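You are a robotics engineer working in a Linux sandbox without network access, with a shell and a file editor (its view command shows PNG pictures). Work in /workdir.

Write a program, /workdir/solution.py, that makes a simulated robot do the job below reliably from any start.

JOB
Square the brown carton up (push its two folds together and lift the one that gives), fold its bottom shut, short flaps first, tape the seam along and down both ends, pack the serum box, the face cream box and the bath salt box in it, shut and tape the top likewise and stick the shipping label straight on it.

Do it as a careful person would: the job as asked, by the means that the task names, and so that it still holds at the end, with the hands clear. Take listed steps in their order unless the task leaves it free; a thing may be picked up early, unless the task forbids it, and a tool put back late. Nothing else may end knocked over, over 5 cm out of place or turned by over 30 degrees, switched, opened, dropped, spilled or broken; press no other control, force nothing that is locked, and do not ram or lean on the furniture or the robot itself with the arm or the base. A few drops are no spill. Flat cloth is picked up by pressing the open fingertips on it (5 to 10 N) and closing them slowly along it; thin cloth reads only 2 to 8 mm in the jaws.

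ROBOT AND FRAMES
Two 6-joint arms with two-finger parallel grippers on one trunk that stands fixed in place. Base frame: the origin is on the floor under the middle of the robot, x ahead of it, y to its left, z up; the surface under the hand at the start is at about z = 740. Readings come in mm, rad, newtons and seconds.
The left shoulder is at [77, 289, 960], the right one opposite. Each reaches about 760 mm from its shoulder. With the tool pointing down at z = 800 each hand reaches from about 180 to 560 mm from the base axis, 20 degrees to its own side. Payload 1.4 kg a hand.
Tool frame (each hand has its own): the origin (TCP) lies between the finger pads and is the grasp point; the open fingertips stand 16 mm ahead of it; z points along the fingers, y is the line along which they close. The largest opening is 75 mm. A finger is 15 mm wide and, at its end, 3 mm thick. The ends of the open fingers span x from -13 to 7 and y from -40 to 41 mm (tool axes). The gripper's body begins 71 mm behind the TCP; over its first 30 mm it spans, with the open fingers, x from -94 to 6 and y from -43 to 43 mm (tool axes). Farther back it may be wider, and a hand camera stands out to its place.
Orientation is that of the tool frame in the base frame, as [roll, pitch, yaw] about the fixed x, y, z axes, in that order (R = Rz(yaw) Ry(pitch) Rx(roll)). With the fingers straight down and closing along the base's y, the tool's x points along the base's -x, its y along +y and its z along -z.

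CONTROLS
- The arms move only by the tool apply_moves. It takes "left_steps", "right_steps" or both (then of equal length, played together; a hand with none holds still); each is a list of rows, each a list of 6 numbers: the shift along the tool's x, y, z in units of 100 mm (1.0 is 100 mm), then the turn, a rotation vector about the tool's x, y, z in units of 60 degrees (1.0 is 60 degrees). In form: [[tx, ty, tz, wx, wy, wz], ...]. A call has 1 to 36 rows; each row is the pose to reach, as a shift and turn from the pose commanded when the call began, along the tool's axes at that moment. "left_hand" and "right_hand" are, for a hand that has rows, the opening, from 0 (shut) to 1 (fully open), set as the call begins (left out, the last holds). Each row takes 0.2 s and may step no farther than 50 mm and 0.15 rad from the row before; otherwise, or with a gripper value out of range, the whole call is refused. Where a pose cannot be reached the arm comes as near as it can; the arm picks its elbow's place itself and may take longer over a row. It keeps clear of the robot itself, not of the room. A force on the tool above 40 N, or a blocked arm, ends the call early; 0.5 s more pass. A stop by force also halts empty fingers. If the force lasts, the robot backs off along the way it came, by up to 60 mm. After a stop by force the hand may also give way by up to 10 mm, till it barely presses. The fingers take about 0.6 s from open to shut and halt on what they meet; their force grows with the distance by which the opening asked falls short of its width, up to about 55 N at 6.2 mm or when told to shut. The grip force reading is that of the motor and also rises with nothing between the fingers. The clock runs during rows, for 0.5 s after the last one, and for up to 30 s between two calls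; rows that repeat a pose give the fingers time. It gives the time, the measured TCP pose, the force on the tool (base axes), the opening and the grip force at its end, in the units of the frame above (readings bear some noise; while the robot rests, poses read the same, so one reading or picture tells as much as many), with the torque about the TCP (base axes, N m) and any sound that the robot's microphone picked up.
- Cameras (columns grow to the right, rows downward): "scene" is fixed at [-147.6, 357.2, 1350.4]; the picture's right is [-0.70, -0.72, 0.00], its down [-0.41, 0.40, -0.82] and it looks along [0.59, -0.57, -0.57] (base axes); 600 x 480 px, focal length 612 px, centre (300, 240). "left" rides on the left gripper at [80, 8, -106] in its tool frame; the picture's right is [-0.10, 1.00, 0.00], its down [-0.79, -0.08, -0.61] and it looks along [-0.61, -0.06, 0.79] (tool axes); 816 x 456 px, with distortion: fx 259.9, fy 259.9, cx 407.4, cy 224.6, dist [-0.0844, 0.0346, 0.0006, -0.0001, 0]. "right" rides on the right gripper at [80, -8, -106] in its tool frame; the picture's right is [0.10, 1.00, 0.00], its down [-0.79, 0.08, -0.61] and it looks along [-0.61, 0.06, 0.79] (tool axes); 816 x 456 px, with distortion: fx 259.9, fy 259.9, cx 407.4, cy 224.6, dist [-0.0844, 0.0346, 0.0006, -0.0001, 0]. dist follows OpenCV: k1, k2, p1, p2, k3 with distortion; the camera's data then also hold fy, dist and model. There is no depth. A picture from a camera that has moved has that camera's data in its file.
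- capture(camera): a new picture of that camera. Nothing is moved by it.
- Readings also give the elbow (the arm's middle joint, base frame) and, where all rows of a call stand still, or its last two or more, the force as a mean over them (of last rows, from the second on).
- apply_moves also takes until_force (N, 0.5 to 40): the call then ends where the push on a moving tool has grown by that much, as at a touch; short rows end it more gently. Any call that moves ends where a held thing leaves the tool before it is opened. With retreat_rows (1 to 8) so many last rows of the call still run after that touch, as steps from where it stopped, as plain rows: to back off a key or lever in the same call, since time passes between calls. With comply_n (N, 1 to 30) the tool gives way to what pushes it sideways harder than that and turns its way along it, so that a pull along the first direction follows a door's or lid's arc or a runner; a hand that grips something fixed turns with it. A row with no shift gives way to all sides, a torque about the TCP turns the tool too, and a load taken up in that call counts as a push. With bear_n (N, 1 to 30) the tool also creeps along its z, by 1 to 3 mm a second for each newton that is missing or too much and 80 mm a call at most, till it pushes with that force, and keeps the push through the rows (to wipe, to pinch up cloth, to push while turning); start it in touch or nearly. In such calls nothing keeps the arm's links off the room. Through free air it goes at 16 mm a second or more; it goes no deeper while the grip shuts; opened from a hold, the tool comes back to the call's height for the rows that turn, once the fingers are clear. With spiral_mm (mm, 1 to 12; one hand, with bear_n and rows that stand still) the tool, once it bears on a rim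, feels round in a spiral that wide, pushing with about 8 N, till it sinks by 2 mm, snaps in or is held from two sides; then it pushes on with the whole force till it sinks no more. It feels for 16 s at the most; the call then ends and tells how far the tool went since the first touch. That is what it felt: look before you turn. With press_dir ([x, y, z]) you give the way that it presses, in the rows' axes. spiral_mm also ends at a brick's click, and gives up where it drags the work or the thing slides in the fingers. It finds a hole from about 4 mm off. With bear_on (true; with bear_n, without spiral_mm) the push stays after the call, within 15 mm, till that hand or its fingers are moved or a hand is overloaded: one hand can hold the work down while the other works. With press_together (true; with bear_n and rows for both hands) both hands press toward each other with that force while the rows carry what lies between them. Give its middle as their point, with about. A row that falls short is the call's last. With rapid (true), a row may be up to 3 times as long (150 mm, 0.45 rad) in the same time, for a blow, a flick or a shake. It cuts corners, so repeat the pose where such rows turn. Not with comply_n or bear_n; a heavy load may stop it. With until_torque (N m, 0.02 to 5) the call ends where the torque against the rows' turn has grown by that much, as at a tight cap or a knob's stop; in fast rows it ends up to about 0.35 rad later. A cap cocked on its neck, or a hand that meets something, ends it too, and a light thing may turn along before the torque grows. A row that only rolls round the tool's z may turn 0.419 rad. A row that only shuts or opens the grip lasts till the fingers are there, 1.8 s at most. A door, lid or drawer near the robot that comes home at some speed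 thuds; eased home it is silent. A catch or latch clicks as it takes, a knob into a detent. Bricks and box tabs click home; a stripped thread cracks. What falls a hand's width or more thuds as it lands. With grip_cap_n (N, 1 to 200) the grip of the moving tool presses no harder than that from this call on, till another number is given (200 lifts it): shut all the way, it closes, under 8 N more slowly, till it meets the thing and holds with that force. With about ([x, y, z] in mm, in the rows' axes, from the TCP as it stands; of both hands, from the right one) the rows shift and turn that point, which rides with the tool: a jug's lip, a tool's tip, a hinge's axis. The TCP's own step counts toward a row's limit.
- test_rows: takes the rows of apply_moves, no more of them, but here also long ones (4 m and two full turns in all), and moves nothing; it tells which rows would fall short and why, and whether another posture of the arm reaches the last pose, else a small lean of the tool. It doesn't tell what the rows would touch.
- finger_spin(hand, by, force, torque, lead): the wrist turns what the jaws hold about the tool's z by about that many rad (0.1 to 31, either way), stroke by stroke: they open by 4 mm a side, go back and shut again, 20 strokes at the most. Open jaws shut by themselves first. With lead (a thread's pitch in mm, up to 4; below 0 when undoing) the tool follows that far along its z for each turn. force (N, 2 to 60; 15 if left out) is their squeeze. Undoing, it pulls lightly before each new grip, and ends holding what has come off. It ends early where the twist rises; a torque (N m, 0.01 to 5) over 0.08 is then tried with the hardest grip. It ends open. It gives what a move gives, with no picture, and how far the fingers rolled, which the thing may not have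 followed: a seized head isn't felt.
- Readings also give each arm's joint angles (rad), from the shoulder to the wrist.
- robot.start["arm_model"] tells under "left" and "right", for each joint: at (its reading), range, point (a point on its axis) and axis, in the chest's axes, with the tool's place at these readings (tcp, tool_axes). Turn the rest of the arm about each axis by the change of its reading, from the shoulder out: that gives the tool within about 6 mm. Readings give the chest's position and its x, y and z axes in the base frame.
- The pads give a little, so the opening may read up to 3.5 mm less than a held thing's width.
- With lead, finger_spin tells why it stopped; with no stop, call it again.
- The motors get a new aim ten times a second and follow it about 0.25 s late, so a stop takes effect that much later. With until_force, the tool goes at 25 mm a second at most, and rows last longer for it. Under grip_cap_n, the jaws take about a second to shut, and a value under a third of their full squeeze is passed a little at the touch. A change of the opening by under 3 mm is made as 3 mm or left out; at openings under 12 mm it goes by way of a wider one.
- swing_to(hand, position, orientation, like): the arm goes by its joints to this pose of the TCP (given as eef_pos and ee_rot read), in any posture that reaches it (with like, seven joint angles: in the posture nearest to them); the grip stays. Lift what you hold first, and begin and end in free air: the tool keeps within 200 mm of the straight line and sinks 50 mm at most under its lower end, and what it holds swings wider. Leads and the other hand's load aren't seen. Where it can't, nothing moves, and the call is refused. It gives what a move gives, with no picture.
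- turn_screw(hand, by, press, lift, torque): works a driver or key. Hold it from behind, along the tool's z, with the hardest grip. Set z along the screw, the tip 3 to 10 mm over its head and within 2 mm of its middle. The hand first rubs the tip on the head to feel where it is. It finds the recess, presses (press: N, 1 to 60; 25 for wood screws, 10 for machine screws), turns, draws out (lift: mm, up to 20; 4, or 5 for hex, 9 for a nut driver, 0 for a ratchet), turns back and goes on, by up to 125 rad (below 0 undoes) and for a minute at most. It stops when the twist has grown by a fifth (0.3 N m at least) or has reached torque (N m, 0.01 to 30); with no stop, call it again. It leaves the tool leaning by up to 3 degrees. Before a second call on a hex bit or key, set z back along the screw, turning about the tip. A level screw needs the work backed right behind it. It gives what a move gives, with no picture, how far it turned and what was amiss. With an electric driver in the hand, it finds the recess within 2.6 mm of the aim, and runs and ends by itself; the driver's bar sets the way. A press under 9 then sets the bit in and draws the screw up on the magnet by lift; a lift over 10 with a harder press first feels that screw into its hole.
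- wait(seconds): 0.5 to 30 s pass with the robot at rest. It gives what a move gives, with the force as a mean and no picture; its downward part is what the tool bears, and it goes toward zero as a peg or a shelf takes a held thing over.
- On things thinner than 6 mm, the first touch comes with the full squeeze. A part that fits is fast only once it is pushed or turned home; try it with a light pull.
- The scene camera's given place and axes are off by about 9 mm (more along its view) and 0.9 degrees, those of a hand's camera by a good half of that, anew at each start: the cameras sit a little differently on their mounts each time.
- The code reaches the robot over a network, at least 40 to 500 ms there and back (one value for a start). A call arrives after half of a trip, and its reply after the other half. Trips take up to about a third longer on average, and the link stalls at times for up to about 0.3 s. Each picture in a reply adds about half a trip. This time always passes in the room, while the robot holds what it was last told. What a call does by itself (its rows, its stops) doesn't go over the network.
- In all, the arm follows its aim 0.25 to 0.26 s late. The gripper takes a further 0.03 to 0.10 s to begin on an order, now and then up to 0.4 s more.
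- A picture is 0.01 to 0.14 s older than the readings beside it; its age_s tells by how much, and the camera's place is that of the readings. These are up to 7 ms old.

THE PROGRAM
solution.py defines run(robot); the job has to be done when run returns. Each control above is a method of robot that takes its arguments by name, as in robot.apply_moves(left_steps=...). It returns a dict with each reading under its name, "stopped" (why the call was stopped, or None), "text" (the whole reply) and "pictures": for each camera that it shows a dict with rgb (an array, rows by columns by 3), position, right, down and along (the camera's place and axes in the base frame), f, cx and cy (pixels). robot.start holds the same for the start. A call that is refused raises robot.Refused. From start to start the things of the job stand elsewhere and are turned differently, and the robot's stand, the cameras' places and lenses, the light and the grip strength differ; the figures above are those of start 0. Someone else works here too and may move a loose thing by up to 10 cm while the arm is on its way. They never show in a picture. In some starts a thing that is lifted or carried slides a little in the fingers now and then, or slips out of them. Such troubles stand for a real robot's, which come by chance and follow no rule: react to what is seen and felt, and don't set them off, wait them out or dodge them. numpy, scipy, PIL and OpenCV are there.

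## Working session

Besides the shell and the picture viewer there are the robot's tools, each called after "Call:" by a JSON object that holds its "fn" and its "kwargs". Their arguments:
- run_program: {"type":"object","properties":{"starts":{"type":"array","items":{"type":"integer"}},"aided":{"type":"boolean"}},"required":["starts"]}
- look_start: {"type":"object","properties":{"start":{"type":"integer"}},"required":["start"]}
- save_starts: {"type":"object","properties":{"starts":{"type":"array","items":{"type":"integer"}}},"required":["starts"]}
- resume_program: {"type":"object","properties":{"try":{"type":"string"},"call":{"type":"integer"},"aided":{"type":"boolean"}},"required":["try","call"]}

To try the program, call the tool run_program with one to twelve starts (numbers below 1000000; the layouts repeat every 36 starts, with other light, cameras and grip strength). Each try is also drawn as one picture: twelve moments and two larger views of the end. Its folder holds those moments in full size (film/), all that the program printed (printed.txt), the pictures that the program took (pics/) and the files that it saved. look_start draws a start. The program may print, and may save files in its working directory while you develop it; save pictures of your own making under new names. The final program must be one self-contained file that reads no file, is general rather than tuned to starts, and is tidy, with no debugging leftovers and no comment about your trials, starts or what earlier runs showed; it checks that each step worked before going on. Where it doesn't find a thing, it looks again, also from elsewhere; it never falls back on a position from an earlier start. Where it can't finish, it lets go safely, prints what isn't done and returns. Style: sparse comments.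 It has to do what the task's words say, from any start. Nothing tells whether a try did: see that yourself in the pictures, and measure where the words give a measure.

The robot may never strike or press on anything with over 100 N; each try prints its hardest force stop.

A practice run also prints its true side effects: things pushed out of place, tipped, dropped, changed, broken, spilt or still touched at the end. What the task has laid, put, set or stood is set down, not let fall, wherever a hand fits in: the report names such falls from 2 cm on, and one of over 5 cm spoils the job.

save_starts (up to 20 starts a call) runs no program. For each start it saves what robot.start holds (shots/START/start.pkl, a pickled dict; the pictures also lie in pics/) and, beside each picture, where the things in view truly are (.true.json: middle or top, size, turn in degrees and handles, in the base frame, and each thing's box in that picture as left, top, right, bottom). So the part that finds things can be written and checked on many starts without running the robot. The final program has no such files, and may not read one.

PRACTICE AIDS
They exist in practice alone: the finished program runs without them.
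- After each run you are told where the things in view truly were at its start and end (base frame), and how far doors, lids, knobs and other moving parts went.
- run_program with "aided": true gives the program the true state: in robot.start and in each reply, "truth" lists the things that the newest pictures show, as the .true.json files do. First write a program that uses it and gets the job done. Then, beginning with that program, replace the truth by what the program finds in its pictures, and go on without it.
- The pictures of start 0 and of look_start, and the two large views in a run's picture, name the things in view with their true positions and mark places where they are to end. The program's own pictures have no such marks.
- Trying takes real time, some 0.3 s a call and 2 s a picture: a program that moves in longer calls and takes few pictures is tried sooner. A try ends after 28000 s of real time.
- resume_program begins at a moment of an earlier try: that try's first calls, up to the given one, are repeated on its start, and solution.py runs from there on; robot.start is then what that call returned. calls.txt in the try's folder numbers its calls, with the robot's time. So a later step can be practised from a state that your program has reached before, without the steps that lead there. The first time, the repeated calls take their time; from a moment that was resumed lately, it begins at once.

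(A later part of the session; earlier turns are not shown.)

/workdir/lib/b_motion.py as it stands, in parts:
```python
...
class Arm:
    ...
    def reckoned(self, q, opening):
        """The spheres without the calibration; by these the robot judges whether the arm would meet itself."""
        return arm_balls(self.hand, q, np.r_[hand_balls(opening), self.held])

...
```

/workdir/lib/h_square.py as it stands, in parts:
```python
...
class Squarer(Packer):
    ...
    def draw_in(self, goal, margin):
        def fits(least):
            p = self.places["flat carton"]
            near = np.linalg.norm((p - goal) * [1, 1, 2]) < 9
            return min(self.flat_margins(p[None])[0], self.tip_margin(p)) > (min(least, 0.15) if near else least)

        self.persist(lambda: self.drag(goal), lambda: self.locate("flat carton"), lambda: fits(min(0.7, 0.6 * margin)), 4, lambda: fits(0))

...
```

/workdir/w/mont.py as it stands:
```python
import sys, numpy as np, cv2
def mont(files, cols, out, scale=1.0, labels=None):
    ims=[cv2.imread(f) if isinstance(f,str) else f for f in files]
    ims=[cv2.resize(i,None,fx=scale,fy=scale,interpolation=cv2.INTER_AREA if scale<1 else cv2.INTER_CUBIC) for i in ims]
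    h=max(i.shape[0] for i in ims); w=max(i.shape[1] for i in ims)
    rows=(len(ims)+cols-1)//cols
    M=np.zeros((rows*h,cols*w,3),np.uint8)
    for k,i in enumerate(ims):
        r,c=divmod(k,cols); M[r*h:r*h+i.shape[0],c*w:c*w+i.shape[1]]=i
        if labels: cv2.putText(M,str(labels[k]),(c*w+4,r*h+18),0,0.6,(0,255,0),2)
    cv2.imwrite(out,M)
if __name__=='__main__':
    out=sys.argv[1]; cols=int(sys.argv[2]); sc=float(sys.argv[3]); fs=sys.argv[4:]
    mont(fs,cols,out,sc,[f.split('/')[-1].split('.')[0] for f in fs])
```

```bash
cd /workdir; cat lib/h_square.py lib/i_label.py lib/j_job.py
```

```text
from g_pack import *


# ---------------------------------------------------------------- squaring the carton up

FLAT_BALLS = ground_balls(-110, 260, -126, 126)
RISING_ANGLES = np.array([0.0, 30, 60, 99])
# The fold's angle and the push on it, along and down. Past upright, only the push down keeps the carton from sliding.
CREASING = np.array([[80, 3.2, 1.5], [90, 2.8, 4], [99, 1.9, 7.5], [108, 1, 7], [117, 0.3, 6.5], [126, 0, 6], [136, 0, 6.5]])
OVER = np.array([14.0, 0, 56])


def backing_poses():
    """The left fingertips on the table at the near fold, in the flat carton's frame."""
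    tilt, pitch, twist = grid_of((32, 40), (0, 12), (-15, 0, 15)).T
    R = rot(Z, twist) @ rot(X, pitch) @ rot(Y, -tilt) @ frame(-Z, -Y)
    return touching(np.array([[-134.0, 0, 35], [-112, 0, 0]]), Z, R[:, None]), -0.01 * (tilt + pitch + np.abs(twist))


FOLD_TURNS = grid_of((0, 12, 24, 34), (-12, 0, 12))
AT_FOLD = (rot(Z, FOLD_TURNS[:, 1]) @ rot(X, FOLD_TURNS[:, 0]))[:, None] @ frame(-Z, -Y)


def lifting_poses(angles):
    """The shut right fingertips at the far fold as it rises."""
    a = np.radians(angles)
    tips = np.c_[112 + 150 * np.cos(a) + np.interp(angles, [0, 15], [0, 3]), 0 * a, np.maximum(150 * np.sin(a) - 2.5, 2)]
    return touching(tips, Z, np.broadcast_to(AT_FOLD, (len(AT_FOLD), len(a), 3, 3)))


def straddling_poses(angles):
    """The open right hand astride that fold, one finger behind it and one on top."""
    a, R = np.radians(angles), rot(Y, 18) @ AT_FOLD
    behind = np.c_[114 + 150 * np.cos(a) - 23 / np.tan(np.maximum(a, 1.25)), 0 * a, 150 * np.sin(a) - 19]
    outer = np.sign(R[..., :1, 1]) * R[..., 1]
    return touching(behind - 37.5 * outer, Z, np.broadcast_to(R, (len(R), len(a), 3, 3)))


def between(a, b, steps):
    """Places of the flat carton on its way from a to each of b, turning about its middle."""
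    a, b = (np.r_["-1", p[..., :2] + 75 * heading(p[..., 2])[..., :2], p[..., 2:]] for p in (a, b))
    P = a + np.linspace(0, 1, steps)[:, None] * (b - a)[..., None, :]
    return P - 75 * heading(P[..., 2])


class Squarer(Packer):
    def square_ways(self, places, *but):
        ways = []
        rising = np.concatenate([lifting_poses(RISING_ANGLES), shifted(straddling_poses(np.array([26.0, 80, 136])), np.outer([1, 0, 0], OVER))], 1)
        for arm, (local, bonus) in ((self.left, backing_poses()), (self.right, (rising, -0.01 * np.abs(FOLD_TURNS).sum(1)))):
            T = (placed(places)[..., None, None, :, :] @ local).reshape(-1, local.shape[1], 4, 4)
            w = Ways(arm, T, 0.0, len(T))
            w.bonus, w.size = bonus[w.index % len(local)], len(local)
            ways.append(w.clear("room", self.things("flat carton", *but), 20, slice(2)))
        return ways

    def flat_margins(self, P, *but):
        """How well the carton can be squared up at each of these places."""
        support = np.minimum(P[:, 0] - 85, np.minimum(P[:, 0] - 135 * heading(P[:, 2])[:, 0], P[:, 0] + 200 * heading(P[:, 2])[:, 0]) - 10)
        room = clearance(moved_balls(placed(P), ground_balls(-175, 100, -126, 126, 55)), self.things("flat carton", *but))
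        return np.min([w.by_group(len(P), w.size) for w in self.square_ways(P, *but)] + [1 + (support - self.edge) / 30, room / 15], 0)

    def tip_margin(self, p, *but):
        return self.tip_ways(p, ON_FLAPS, "flat carton", *but).margin() + 0.2

    def flat_place(self):
        """The best place for squaring the carton up and tipping it, and its margin."""
        now, best = self.places["flat carton"], np.array([480.0, -240, -82])
        for steps in (grid_of(range(-50, 51, 25), range(-125, 151, 25), range(-16, 17, 8)), grid_of(*[range(-16, 17, 8)] * 2, range(-6, 7, 3))):
            P = np.r_[[now], best + steps]
            path = moved_balls(placed(between(now, P, 5)), FLAT_BALLS)
            gaps = clearance(path, self.things(*MOVABLE))
            margin = np.minimum(self.flat_margins(P, *SIZES), 1 + np.min(gaps - np.minimum(gaps[:, :1], 20), 1) / 18)
            in_the_way = sum(clearance(path, [outline(name, self.places[name])]).min(1) < 10 for name in SIZES)
            in_the_way += sum(np.linalg.norm(P[:, :2] - 170 * heading(P[:, 2])[:, :2] - self.places[name][:2], axis=1) < 105 for name in SIZES)
            cost = 0.03 * in_the_way + np.linalg.norm((P - now) * [1, 1, 2], axis=1) / 2000 + np.abs(P[:, 2] + 75) / 400
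            cost[0] -= 0.15
            short = np.argsort(cost - np.minimum(margin, 1.05))[:40]
            margin[short] = np.minimum(margin[short], [self.tip_margin(p, *SIZES) for p in P[short]])
            i = short[np.argmin((cost - np.minimum(margin, 1.05))[short])]
            best = P[i]
        trace('flat', now, best, margin[i])  #D
        return best, margin[i]

    def drag_ways(self, hand, path, spots):
        points = [(placed(path) @ np.r_[u, v, 11, 1])[:, :3] for u, v in spots]
        w = Ways(self.arms[hand], np.concatenate([fingertip_paths(p, np.tile(Z, (len(p), 1)), facing=0.6) for p in points]))
        w.bonus -= 0.8 * w.T[:, 0, 2, 2]
        return w.clear("room", self.things("flat carton"), 20).slope([outline("flat carton", p) for p in path], range(len(path)), 0.1)

    def drag(self, goal):
        """Slides the flat carton under the fingertips: with both hands, which turns it too, or else with the right."""
        now = self.places["flat carton"]
        path = between(now, goal, 4)
        ways = [self.drag_ways("left", path, [(-75, -25), (-75, 25), (-30, 0)]), self.drag_ways("right", path, [(225, 0), (170, 0)])]
        if min(w.margin() for w in ways) > 0.35:
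            paths = dict(zip(HANDS, best_pair(*ways, (0, -1))))
        else:
            path = between(now, path[-1] + 75 * (heading(goal[2]) - heading(now[2])) + (now - goal) * Z, 4)
            paths = dict(right=self.drag_ways("right", path, [(75, 0)]).best())
        above = {"left": resting_pose("left"), **{h: shifted(T[0], 45 * Z) for h, T in paths.items()}}
        self.approach("flat carton", lambda: self.travel(self.around(), dict.fromkeys(paths, 0), **above), list(paths), 25)
        self.go(mm=12, rows=3, **{h: [T[0], (T[0], -6 * Z)] for h, T in paths.items()})
        pull = {h: 3 * unit(T[-1][:3, 3] - T[0][:3, 3] + 1e-3) for h, T in paths.items()}
        self.go(mm=14, hold=2, **{h: [(K, pull[h] - 6 * Z) for K in T[1:-1]] + [(T[-1], -6 * Z)] for h, T in paths.items()})
        self.show('dragged')  #D
        for _ in range(3):
            behind = {h: (put(T[-1], TIP) - put(self.arms[h].at, TIP)) * [1, 1, 0] for h, T in paths.items()}
            if max(map(np.linalg.norm, behind.values())) < 7:
                break
            self.go(rows=3, hold=1, **{h: (shifted(self.arms[h].goal, 0.8 * d), -6 * Z) for h, d in behind.items()})
            self.show('further')  #D
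        self.places["flat carton"] = path[-1]
        self.go(rows=2, **{h: [self.arms[h].at, shifted(T[-1], 45 * Z)] for h, T in paths.items()})

    def arrange(self):
        """Takes the gun and the boxes out of the way. Gives a place for the flat carton where both hands reach its folds, and its margin."""
        self.leftmost = max(self.places[name][1] for name in SIZES)
        self.gun_home = self.places["gun"]
        self.move_gun(self.parking())
        self.choose_stand()
        (goal, margin), now = self.flat_place(), self.places["flat carton"]
        zone = lambda p, middle, half: (placed(p) @ pose([*middle, 0]), np.array([*half, 60.0]))
        zones = [zone(goal, (-160, 0), (88, 95)), zone(goal, (50, 0), (225, 140)), zone(self.stand, (0, 0), (150, 115)),
                 zone(self.lying_place(*MOVABLE), (0, -32), (150, 130))]
        self.clear_away(zones + [zone(p, (75, 0), (193, 134)) for p in between(now, goal, 5)[1:]])
        return goal, margin

    def draw_in(self, goal, margin):
        def fits(least):
            p = self.places["flat carton"]
            near = np.linalg.norm((p - goal) * [1, 1, 2]) < 9
            return min(self.flat_margins(p[None])[0], self.tip_margin(p)) > (min(least, 0.15) if near else least)

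        self.persist(lambda: self.drag(goal), lambda: self.locate("flat carton"), lambda: fits(min(0.7, 0.6 * margin)), 4, lambda: fits(0))

    def crack(self, back, lifted, u):
        """Pushes the folds together in short shoves, ever harder, until the far one gives and rises along its arc."""
        fold = pose(self.right.at[:3, 3], lifted(0)[:3, :3])
        slip = (fold[:3, 3] - lifted(0)[:3, 3]) @ u * u
        backing = lambda force: (back, force * u - (4 + force / 8) * Z)
        shove = lambda force, lift: (shifted(fold, lift * Z), (0.5 + force * lift / 370) * Z - force * u)
        width = apart(self.left.at, self.right.at)[0]
        self.go(rows=2, left=[backing(8), backing(13)], right=[shove(8, 8), shove(13, 18)])
        for peak, rows in ((30, 2), (32, 3), (34, 3)):
            steps = [(0.75 * peak, 22), *[(peak, lift) for lift in np.linspace(27, 33, rows)], (12, 38)]
            self.go(mm=20, left=[backing(force) for force, _ in steps] + [backing(7), backing(7)],
                    right=[shove(*step) for step in steps] + [(shifted(lifted(a), slip), self.raising(a, u, 7)) for a in (24, 40)])
            narrower = width - apart(self.left.at, self.right.at)[0]
            self.show(f'shove {peak} {narrower:.0f}')  #D
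            if narrower > 48:
                raise Failed("the fingers slip off the fold")
            if narrower > 16:
                return slip
            self.go(rows=3, left=backing(13), right=shove(13, 18))
        self.go(rows=2, left=[backing(5)], right=[shove(5, 0), fold])
        raise Failed("the folds do not give")

    @staticmethod
    def raising(angle, u, force):
        return -force * unit(u * (220 + 150 * np.cos(np.radians(angle))) + 150 * np.sin(np.radians(angle)) * Z)

    def square(self):
        """Pushes the two folds together, lifts the far one and takes it past upright, since the creases spring back."""
        flat = self.carton is None
        place, first = (self.places["flat carton"], 0.0) if flat else (self.carton.state[:3], 90 - self.carton.shear)
        F, u = placed(place), heading(place[2])
        left, right = self.square_ways(place[None])
        above, back = left.best()
        right.best()
        lifted, astride = (lambda angle, poses=poses: F @ poses(np.array([angle], float))[right.index[0], 0] for poses in (lifting_poses, straddling_poses))
        over = lambda: shifted(astride(max(first - 10, 12)), spun(F, OVER))
        near = dict(left=above, right=shifted(lifted(0), 24 * u + 35 * Z) if flat else over())
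        go = lambda: self.travel(self.around(), dict(left=0, right=0 if flat else 75), **near)
        self.approach("flat carton", go, HANDS, 7) if flat else self.approach_carton(go, HANDS)
        self.go(mm=14, left=shifted(back, 8 * Z - 22 * u), right=shifted(near["right"], -27 * flat * Z))
        self.go(mm=4, left=[shifted(back, -22 * u), (shifted(back, -22 * u), -4 * Z)], right=shifted(near["right"], -35 * flat * Z))
        if flat:
            self.go(rows=4, hold=1, left=(back, 4 * u - 5 * Z), right=(lifted(0), -5 * u))
            self.show('touch')  #D
            back = pose(self.left.at[:3, 3], back[:3, :3])
            F, first = shifted(F, self.crack(back, lifted, u)), 36.0
            self.carton = Lying(np.r_[F[:2, 3], place[2]], ON_FLAPS)
            del self.places["flat carton"]
            self.go(left=(back, 2 * u - 4 * Z), right=[(lifted(a), self.raising(a, u, 3)) for a in (55, 70, 85, 99)] +
                    [shifted(lifted(a), 6 * u) for a in (85, 70, 55, 42)] + [shifted(lifted(first), 25 * u), over()])
        self.go(rows=2, grips=dict(right=75), left=(back, 2 * u - 4 * Z), right=[over(), shifted(over(), -OVER[2] * Z)])
        self.show('astride')  #D
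        keys = [(astride(angle), -along * u - down * Z) for angle, along, down in CREASING]
        self.go(mm=20, right=[(astride(a), self.raising(a, u, 2.5)) for a in np.arange(max(first - 8, 14), 75, 12)] + [k for k in keys[:3]])
        self.show('99')  #D
        self.go(left=[shifted(back, 10 * Z - 10 * u), shifted(back, 70 * Z - 55 * u), shifted(back, 150 * Z - 130 * u)])
        self.go(mm=14, right=keys[3:-1])
        self.go(mm=5, hold=1, right=keys[-1])
        self.show('136')  #D
        self.call("wait", seconds=self.creasing)
        self.creasing += 8
        self.go(mm=20, right=[(T, 0.6 * force) for T, force in keys[-2:2:-1]] + [astride(97), shifted(astride(92), 20 * u + 55 * Z)])

    def track_squared(self):
        c = self.carton
        if c is None:
            return self.locate("flat carton")
        views = self.sight(corners(*c.bulk()[0], 25))
        self.carton, share, _ = self.likeliest(views, [c, *c.variants()], 80, 15)
        if share < 0.4:
            self.places["flat carton"], self.carton = c.state[:3], None
            if not self.spot("flat carton", views, 130, 30):
                self.carton = Lying(self.places.pop("flat carton"), ON_FLAPS)
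                self.track()

    def square_up(self):
        def act():
            if self.carton is None:
                self.draw_in(*plan)
            self.square()

        plan, self.creasing = self.arrange(), 9.0
        self.persist(act, self.track_squared, lambda: self.carton and self.carton.shear < 4)
        self.stand_up()
from h_square import *


# ---------------------------------------------------------------- the label

# The fingers' way as (ahead, up): off the feeder from the label's free end, and down onto the flap from the carton's middle.
PEEL = np.array([(0, 1), (-10, 21), (-40, 51), (-100, 71)], float)
LAY = np.array([(-42, 97), (-42, 60), (-52, 37), (-57, 22), (-85, 18), (-120, 42)], float)
LABEL_BESIDE = 37.0
LABEL_GRASPS = grid_of((22, 16), (-45, -30, -15, 0, 15, 30, 45), (1, -1))


class Labeller(Squarer):
    def label_poses(self, start, way, keys):
        pitch, twist, flip = LABEL_GRASPS.T
        side = np.cross(Z, way)
        R = frame(rot(side, pitch) @ way, flip[:, None] * side) @ rot(Y, twist)
        return pose(start + keys[:, :1] * way + keys[:, 1:] * Z, R[:, None])

    def peel_poses(self):
        p = self.places["label"]
        T = self.label_poses(put(placed(p), [-59, 0, 76]), heading(p[2]), PEEL)
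        return np.concatenate([T[:, :1] @ pose([0, 0, -50]), T], 1)

    def lay_label(self):
        """Peels the label off its feeder and lays it along the far flap, its hanging end first."""
        c = self.carton
        lay = self.label_poses(c.point(0, LABEL_BESIDE), c.u, LAY)
        w = Ways(self.left, np.concatenate([self.peel_poses(), lay], 1), 26)
        w.bonus = np.abs(LABEL_GRASPS[w.index]) @ [0.03, -0.008, 0]
        w.clear("room", TOP + c.bulk(), 12, slice(5)).clear("things", self.things("label"), 12, slice(5)).best()
        lay, peel = lay[w.index[0]], lambda: self.peel_poses()[w.index[0]]
        self.approach("label", lambda: self.reach("left", peel()[0], 26), ["left"], 16)
        self.go(mm=12, hold=1, left=[peel()[0], peel()[1]])
        self.grip("left", 200, 3)
        self.show('label pinched')  #D
        self.go(mm=8, left=list(peel()[2:]))
        self.left.hold(np.array([[x, 0, z, 30.0] for x in (-20, 20) for z in (50, 100)]))
        try:
            self.go(left=shifted(self.left.goal, 50 * Z))
            self.travel(self.around(), left=lay[0])
            self.go(mm=8, hold=1, left=list(lay[1:4]))
            self.show('label down')  #D
        finally:
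            self.left.release()
        self.go(grips=dict(left=14), hold=2)
        self.go(mm=8, left=list(lay[4:]))

    def find_label(self):
        """The label's place on the carton, if it lies there."""
        c, shape = self.carton, label_shape(ON_BOTTOM - TABLE + 2, 0.0)
        views = self.sight(corners(*c.bulk()[0], 0), rise=70)
        plain = [v.filtered("plain") for v in views]
        p, score = search(plain, shape, np.r_[c.point(0, LABEL_BESIDE)[:2], c.yaw], 70, 45, 1)[0]
        p, share, _ = fit(plain, shape.model, p, shape.spread)
        trace('label on carton', (p[:2] - c.centre) @ np.c_[c.u, c.v][:2], p[2] - c.yaw, share, score)  #D
        self.label_place = p if share > 0.3 and score > 0.5 else None

    def press_label(self):
        points = put(placed(self.label_place, ON_BOTTOM + 2), [[x, 0, 0] for x in (42, 0, -42)])
        ways = [Ways(arm, fingertip_paths(points, np.tile(Z, (3, 1)), facing=0.7)) for arm in self.arms.values()]
        for w in ways:
            w.bonus = -w.T[:, 0, 2, 2]
            w.slope([self.carton.bulk()[0]] * 3, range(3)).clear("room", self.room(), 25)
        w = max(ways, key=lambda w: w.score()[0])
        hand, keys = w.arm.hand, w.best()
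        self.reach(hand, shifted(keys[0], 30 * Z), 0)
        for T in keys:
            self.go(mm=12, rows=2, **{hand: [shifted(T, 18 * Z), T, (T, -7 * Z), (T, -7 * Z), T, shifted(T, 18 * Z)]})

    def label(self):
        def review():
            self.find_label()
            if self.label_place is None:
                self.locate("label")

        self.label_place = None
        self.persist(self.lay_label, review, lambda: self.label_place is not None, 3)
        self.persist(self.press_label, self.find_label)
from i_label import *


# ---------------------------------------------------------------- the job

class Job(Labeller):
    carried = None

    def pack_all(self):
        for name in PACKED:
            self.pack(name)

    def steps(self):
        return [("finding the things", self.survey),
                ("squaring the carton up", self.square_up),
                ("folding its bottom shut", self.fold_flaps),
                ("taping its bottom", self.tape),
                ("turning it upright", self.turn_over),
                ("packing the boxes", self.pack_all),
                ("folding its top shut", self.fold_flaps),
                ("taping its top", self.tape),
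                ("sticking the label on", self.label)]

    def tidy_up(self):
        """Sets down what the hands hold, puts the gun back and takes the hands away."""
        chores = [("setting the box down", lambda: self.carried and self.box_check(self.carried[1])),
                  ("laying the tape gun down", lambda: len(self.right.held) and (self.back_off(), self.drop_check())),
                  ("putting the tape gun back", lambda: hasattr(self, "gun_home") and self.return_gun()),
                  ("clearing the hands", lambda: self.travel(self.around(), **{h: resting_pose(h) for h in HANDS}))]
        return [name for name, chore in chores if not self.works(name, chore)]

    def works(self, name, step):
        try:
            trace('=====', name)  #D
            step()
            return True
        except (Failed, self.robot.Refused) as why:
            print(f"{name} failed: {why}")
            return False

    def run(self):
        steps = self.steps()
        while steps and self.works(*steps[0]):
            steps.pop(0)
        if steps:
            self.works("letting go", self.withdraw)
        undone = [name for name, _ in steps] + self.tidy_up()
        print("not done: " + ", ".join(undone) if undone else "done")


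def run(robot):
    Job(robot).run()
```

```bash
cd /workdir; cat lib/dev.py
```

```text
"""Development-only helpers: logging, truth comparison, dry runs."""
import sys, pickle, time, os, zlib
sys.path.insert(0,'/workdir/w')
from j_job import *
np.set_printoptions(precision=1,suppress=True,linewidth=200)
TRUE={"flat carton":("brown carton",0),"gun":("red tape gun",0),"label":("shipping label",90),**{n:(n,0) for n in SIZES}}
R1=lambda x: np.round(np.asarray(x,float),1).tolist()
R0=lambda x: np.round(np.asarray(x,float)).astype(int).tolist()
class Dev(Job):
    fallback=False; n=0; t=0; G=np.eye(4); truth={}; nview=0
    def __init__(s,robot):
        super().__init__(robot); s.all_truth={t['name']:t for t in robot.start.get('truth',[])}; s.t0=time.time()
    def logged(s,step=None):
        out,sys.stdout=sys.stdout,open('log.txt','w',buffering=1)
        try: (step or s.run)()
        except BaseException:
            import traceback; print(traceback.format_exc())
        finally: sys.stdout=out
        L=[l for l in open('log.txt').read().split('\n') if any(k in l for k in ('failed','RETRY','MOVED','AGAIN','done','Error'))]
        print(f'calls {s.n} t {s.t} truth used',open('log.txt').read().count('TRUTH USED'),*[l.strip()[:70] for l in L[-5:]],sep=' | ')
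    def resume(s,state):
        s.__dict__.update(pickle.load(open('/workdir/runs/'+state+'.pkl','rb'))); s.n=int(state.split('state')[1])
        s.robot.start['pictures']=pickle.load(open('/workdir/shots/%d/start.pkl'%(int(re.search(r'start(\d+)',state)[1])%36),'rb'))['pictures']
        for a in s.arms.values(): a.__dict__.setdefault('gripping',False)
        return s
    def call(s,name,**args):
        r=super().call(name,**args); s.n+=1; s.t=r.get('t',s.t)
        if r.get('truth'): s.truth={**s.truth,**{t['name']:t for t in r['truth']}}; s.all_truth.update(s.truth)
        extra=[l for l in r['text'].split('\n') if l and not l.startswith(('left_','right_','chest','t:','stops so far','stopped')) and 'allow a turn' not in l and name!='capture']
        extra=[e for e in extra if not e.startswith('heard: rip')]
        if r['stopped'] or extra: print('   #',s.n,r['stopped'] or '',*[e[:160] for e in extra],flush=True)
        return r
    def works(s,name,step):
        print(f'[{s.n}] t={s.t} real={time.time()-s.t0:.0f} cpu={time.process_time():.0f}',end=''); s.save(); return super().works(name,step)
    def save(s):
        if not isinstance(s,Dry): pickle.dump({k:v for k,v in s.__dict__.items() if k not in('robot',)},open(f'state{s.n}.pkl','wb'))
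    def look(s,*hands):
        s.truth={}; return super().look(*hands)
    def log(s,kind,views,**more):
        V=[]
        for v in views:
            d=copy.copy(v.__dict__); d['png']=cv2.imencode('.png',d.pop('rgb'))[1]; d.pop('log'); d.pop('free'); V.append(d)
        pickle.dump(dict(kind=kind,views=V,truth=s.truth,G=s.G,things=s.things(),places=s.places,carton=s.carton,**more),open(f'log{s.n}_{kind}.pkl','wb')); s.save()
    def true_place(s,name,truth=None):
        n,d=TRUE[name]; t=(truth or s.truth).get(n)
        if t: return np.r_[put(s.G,t['centre'])[:2],t['yaw']+d+bearing(s.G[:,0])]
    def surveyed(s,found,views):
        N=[n for n in found if s.true_place(n,s.all_truth) is not None and n!='gun' and is_sure(n,*found[n][1:])]
        if len(N)>1:
            A=np.array([s.true_place(n,s.all_truth)[:2] for n in N]); B=np.array([found[n][0][:2] for n in N]); a,b=A-A.mean(0),B-B.mean(0)
            th=np.degrees(np.arctan2((a[:,0]*b[:,1]-a[:,1]*b[:,0]).sum(),(a*b).sum()))
            s.G=pose(np.r_[B.mean(0),0],rot(Z,th))@pose(np.r_[-A.mean(0),0]); print('    gauge',R0(B.mean(0)-A.mean(0)),R1(th),'edge',s.edge)
        for n,f in found.items():
            t=s.true_place(n,s.all_truth); print('   ',n,R0(f[0]),None if t is None else R1(np.r_[(f[0]-t)[:2],wrap(f[0][2]-t[2],SHAPES[n].period)]),np.round(f[1:],2).tolist())
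        s.truth=s.all_truth; s.log('survey',views,edge=s.edge,clutter=s.clutter)
    def spotted(s,name,views,span,turn,p,marks,close=False):
        t=s.true_place(name); s.log('spot',views,name=name,span=span,turn=turn,p=p,marks=marks,true=t); e=None
        if t is not None: e=np.r_[(p-t)[:2],wrap(p[2]-t[2],SHAPES[name].period)]
        print(f'[{s.n}] spot',name,span,R0(p),'err',None if e is None else R0(e),np.round(marks,2).tolist(),flush=True)
        if s.fallback and not close and e is not None and (np.abs(e*[1,1,2]).max()>14 or not is_sure(name,*marks)) and np.abs(t-s.places[name])[:2].max()<span:
            print('    TRUTH USED'); return p-e,(1,99,1)
        return p,marks
    def true_carton(s,c=None):
        c=c or s.carton; T=s.truth; end='bottom' if c.rim>900 else 'top'
        fl={k:T.get(f'brown carton {k} {end} flap') for k in('left','right','front','back')}; fl={k:t for k,t in fl.items() if t}
        lg=[k for k in('front','back') if k in fl]; sh=[k for k in('left','right') if k in fl]
        if not lg or not sh or len(lg)+len(sh)<3: return None
        piv={k:put(s.G,t['pivot']) for k,t in fl.items()}; ax={k:spun(s.G,t['axis']) for k,t in fl.items()}
        mid=np.mean([piv[k] for k in (lg if len(lg)==2 else sh)],0)
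        u=unit(piv['left']-piv['right']) if len(sh)==2 else unit(ax[lg[0]]); u=u*np.sign(u@c.u); yaw=bearing(u); v=heading(yaw+90)
        lying=abs(ax[sh[0]][2])>.3; up=Z if lying else v
        w=unit(piv['front']-piv['back']) if len(lg)==2 else unit(ax[sh[0]]); w=w*np.sign(w@up); shear=np.degrees(np.arcsin(w@u))
        ang=dict(c.angle)
        for k in sh: ang['R' if (piv[k]-mid)@u>0 else 'L']=fl[k]['now']
        for k in lg: ang['B' if (piv[k]-mid)@up>0 else 'F']=fl[k]['now']
        if lying!=isinstance(c,Lying): print('    TRUE lying',lying); return None
        if lying: mid=mid+(50.5 if len(lg)==2 else 46.5)*v-76.7*w
        elif abs(mid[2]-c.rim)>12: print('    TRUE rim',mid[2]); return None
        return np.r_[mid[:2],yaw,shear,[ang[k] for k in 'LRFB']]
    def tracked(s,views,span,turn,fits):
        c,share,count=max(fits,key=lambda f:f[1]); p=c.state; t=s.true_carton(c); k=c
        for k in [f[0] for f in fits if t is None and type(f[0])!=type(c)][:1]: t=s.true_carton(k)
        s.log('track',views,span=span,turn=turn,p=p,marks=(share,count),true=t,found=c,kind_true=k)
        print(f'[{s.n}] t={s.t} track',type(c).__name__,R0(p),'err',None if t is None else R0(p-t),round(share,2),count,len(fits),flush=True)
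        if s.fallback and t is not None and (np.abs((p-t)*[1,1,2,2,.6,.6,.7,.7]).max()>14 or k is not c):
            print('    TRUTH USED'); return k.at(t),1,99
        return c,share,count
    def tape_seen(s,views,seam,ends):
        print(f'[{s.n}] TAPE',np.round([seam,*ends],2).tolist(),flush=True); s.log('tape',views,p=s.carton.state,true=None)
    def confirmed(s,views,p,share,count):
        t=s.true_carton(); s.log('confirm',views,p=p,marks=(share,count),true=t)
        print(f'[{s.n}] confirm',R0((p-s.carton.state)[:3]),round(share,2),count,'true',None if t is None else R0((t-s.carton.state)[:3]),flush=True)
    def show(s,tag=''):
        o=f'[{s.n}] t={s.t} {tag}'
        for h,a in s.arms.items():
            o+=f' | {h[0]} p={R0(a.at[:3,3])} e={R0(a.at[:3,3]-a.goal[:3,3])}/{np.degrees(apart(a.at,a.goal)[1]):.0f} W={R0(a.exerted())} o={a.opening}'
        print(o.replace(', ',','),flush=True)
    def roller(s,tag):
        c=s.carton; d=put(s.right.at,s.right.lever)-c.point(0,0); G=s.right.at@inv(s.grasp)
        print(f'[{s.n}] {tag} roller',round(d@c.u),round(d@c.v),round(d[2]),'beta',round(np.degrees(np.arctan2(-G[2,0],G[:3,0]@c.u))),'skew',round(np.degrees(np.arcsin(G[:3,2]@c.u))),round(np.degrees(np.arcsin(G[2,2]))),'F',R0(s.right.exerted()@np.c_[c.u,c.v,Z]),flush=True)
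class Stub:
    class Refused(Exception): pass
    def __init__(s): s.start=pickle.load(open('/workdir/shots/19/start.pkl','rb'))
class Dry(Dev):
    """no robot: the arms arrive where they're told and the things stay as believed"""
    quiet=True
    def call(s,name,**args):
        s.n+=1
        if name=='apply_moves':
            k=max(len(v) for kk,v in args.items() if kk.endswith('_steps')); s.t=round(s.t+k*.2+.9,1)
            for a in s.arms.values():
                a.q=a.aim; a.opening=a.width
            if s.right.width==0 and s.fake: s.right.opening=s.fake
            if s.left.width==0 and s.fake: s.left.opening=s.fake
        return {'stopped':None,'text':'heard: rip, snap','pictures':{}}
    fake=0
    def pick(s,hand,name,grasp): s.fake=SIZES[name][1]; super().pick(hand,name,grasp); s.fake=0
    def lead_flaps(s,p): s.fake=3; super().lead_flaps(p); s.fake=0
    def take_gun(s,*g): s.fake=22; super().take_gun(*g); s.fake=0
    def look(s,*hands): s.t+=.5*len(hands); s.nview+=len(hands); return []
    def spot(s,*a,**k): return True
    def glimpse(s,n,*h): s.look(*h); return True
    def track(s,*o,**k): s.sight(corners(*s.carton.bulk()[0],22),**k)
    def check_tape(s): s.track(rise=50,swings=(0,100)); s.taped=True; d=(s.right.goal@s.right.mount)[:3,3]-s.carton.point(0,0); print('    eye',R0([d@s.carton.u,d@s.carton.v,d[2]]))
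    def track_squared(s): s.track()
    def approach_carton(s,go,hands): go(); s.look(*hands)
    def find_label(s): s.sight(corners(*s.carton.bulk()[0],0),rise=70); s.label_place=np.r_[s.carton.point(0,37)[:2],s.carton.yaw]
    def show(s,tag=''): pass
    def roller(s,tag): pass
    def survey(s):
        D=pickle.load(open(f'/workdir/w/layout{s.layout}.pkl','rb')); s.places=dict(D['T']); s.edge=D['edge']; s.clutter=D['cl']+[box([500,{0:-944,1:-854,9:-794,17:-896,30:-797,32:-860}.get(int(s.layout),-980)-100,900],np.eye(3),[800,100,700])]
        s.places['label'][2]=wrap(s.places['label'][2],180)
        s.travel(UNSEEN,**{h:fk(h,SURVEY[-1]) for h in HANDS})
    def curve(s,*a,**k):
        Q,short=super().curve(*a,**k)
        if short>8: print('    CURVE short',round(float(short)),sys._getframe(2).f_code.co_name,sys._getframe(3).f_code.co_name,sys._getframe(4).f_code.co_name)
        return Q,short
if __name__=='__main__':
    for k in sys.argv[1:]:
        print('######## layout',k); j=Dry(Stub()); j.layout=k; j.run(); print('views',j.nview,'calls',j.n,'t',j.t)
```

```bash
cd /workdir
ls runs/092_start5 | head -40; cat w/lq.sh; cat w/ed.py; cat w/lload.py
```

```text
calls.txt
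film
film.png
log.txt
log100_track.pkl
log109_track.pkl
log111_confirm.pkl
log121_track.pkl
log124_confirm.pkl
log135_track.pkl
log137_spot.pkl
log142_confirm.pkl
log159_tape.pkl
log159_track.pkl
log161_spot.pkl
log166_confirm.pkl
log188_spot.pkl
log191_tape.pkl
log191_track.pkl
log194_confirm.pkl
log201_track.pkl
log203_confirm.pkl
log211_track.pkl
log215_confirm.pkl
log224_track.pkl
log228_confirm.pkl
log233_track.pkl
log235_confirm.pkl
log243_track.pkl
log246_confirm.pkl
log251_track.pkl
log253_spot.pkl
log263_spot.pkl
log274_track.pkl
log276_spot.pkl
log286_spot.pkl
log28_survey.pkl
log297_track.pkl
log299_spot.pkl
log309_spot.pkl
# lq.sh RUN FROM TO : compact log between call numbers
python - "$@" <<'P'
import sys,re
run,a,b=sys.argv[1],int(sys.argv[2]),int(sys.argv[3]); w=int(sys.argv[4]) if len(sys.argv)>4 else 150; n=0
for l in open(f'/workdir/runs/{run}/log.txt'):
    m=re.match(r'\[(\d+)\]| *# (\d+)',l)
    if m: n=int(m[1] or m[2])
    if not a<=n<=b or re.search(r'othe[0-9-]',l) or 'real=' in l and '=====' not in l: continue
    l=re.sub(r' t=[0-9.]+| real=\d+ cpu=\d+|; the commanded pose is now the measured one| \| l p=\[(29\d|30\d),3[78]\d,9[78]\d\][^|]*| \| r p=\[(29\d|30\d),-3[78]\d,9[78]\d\][^|]*','',l.rstrip().replace(', ',','))
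    print(re.sub(' +',' ',l)[:w])
P
def sub(f,a,b):
    f='/workdir/lib/'+f; s=open(f).read(); assert s.count(a)==1,(f,a,s.count(a)); open(f,'w').write(s.replace(a,b))
def between(f,a,b,new):
    f='/workdir/lib/'+f; s=open(f).read(); i=s.index(a); j=s.index(b,i) if b else len(s); open(f,'w').write(s[:i]+new+s[j:])
import sys; sys.path.insert(0,'/workdir/lib'); sys.path.insert(0,'/workdir/w')
from dev import *
import glob,re
from vload import draw,crop
from mont import mont
np.set_printoptions(precision=1,suppress=True,linewidth=200)
def lload(f):
    D=pickle.load(open(f,'rb')); V=[]
    for d in D['views']:
        v=View.__new__(View); v.__dict__.update(d); v.rgb=cv2.imdecode(d['png'],1)
        v.log=(2048*cv2.GaussianBlur(np.log(v.rgb+np.float32(8)),(0,0),0.8)).astype(np.int16); v.place(v.T); V.append(v)
    D['views']=V; D['tag']=re.sub(r'.*runs/(\d+)_start(\d+)/log(\d+).*',r'\1_\2@\3',f); return D
def logs(kind,pat='*'):
    return sorted(glob.glob(f'/workdir/runs/{pat}/log*_{kind}.pkl'),key=lambda f:[int(x) for x in re.findall(r'\d+',f)])
```

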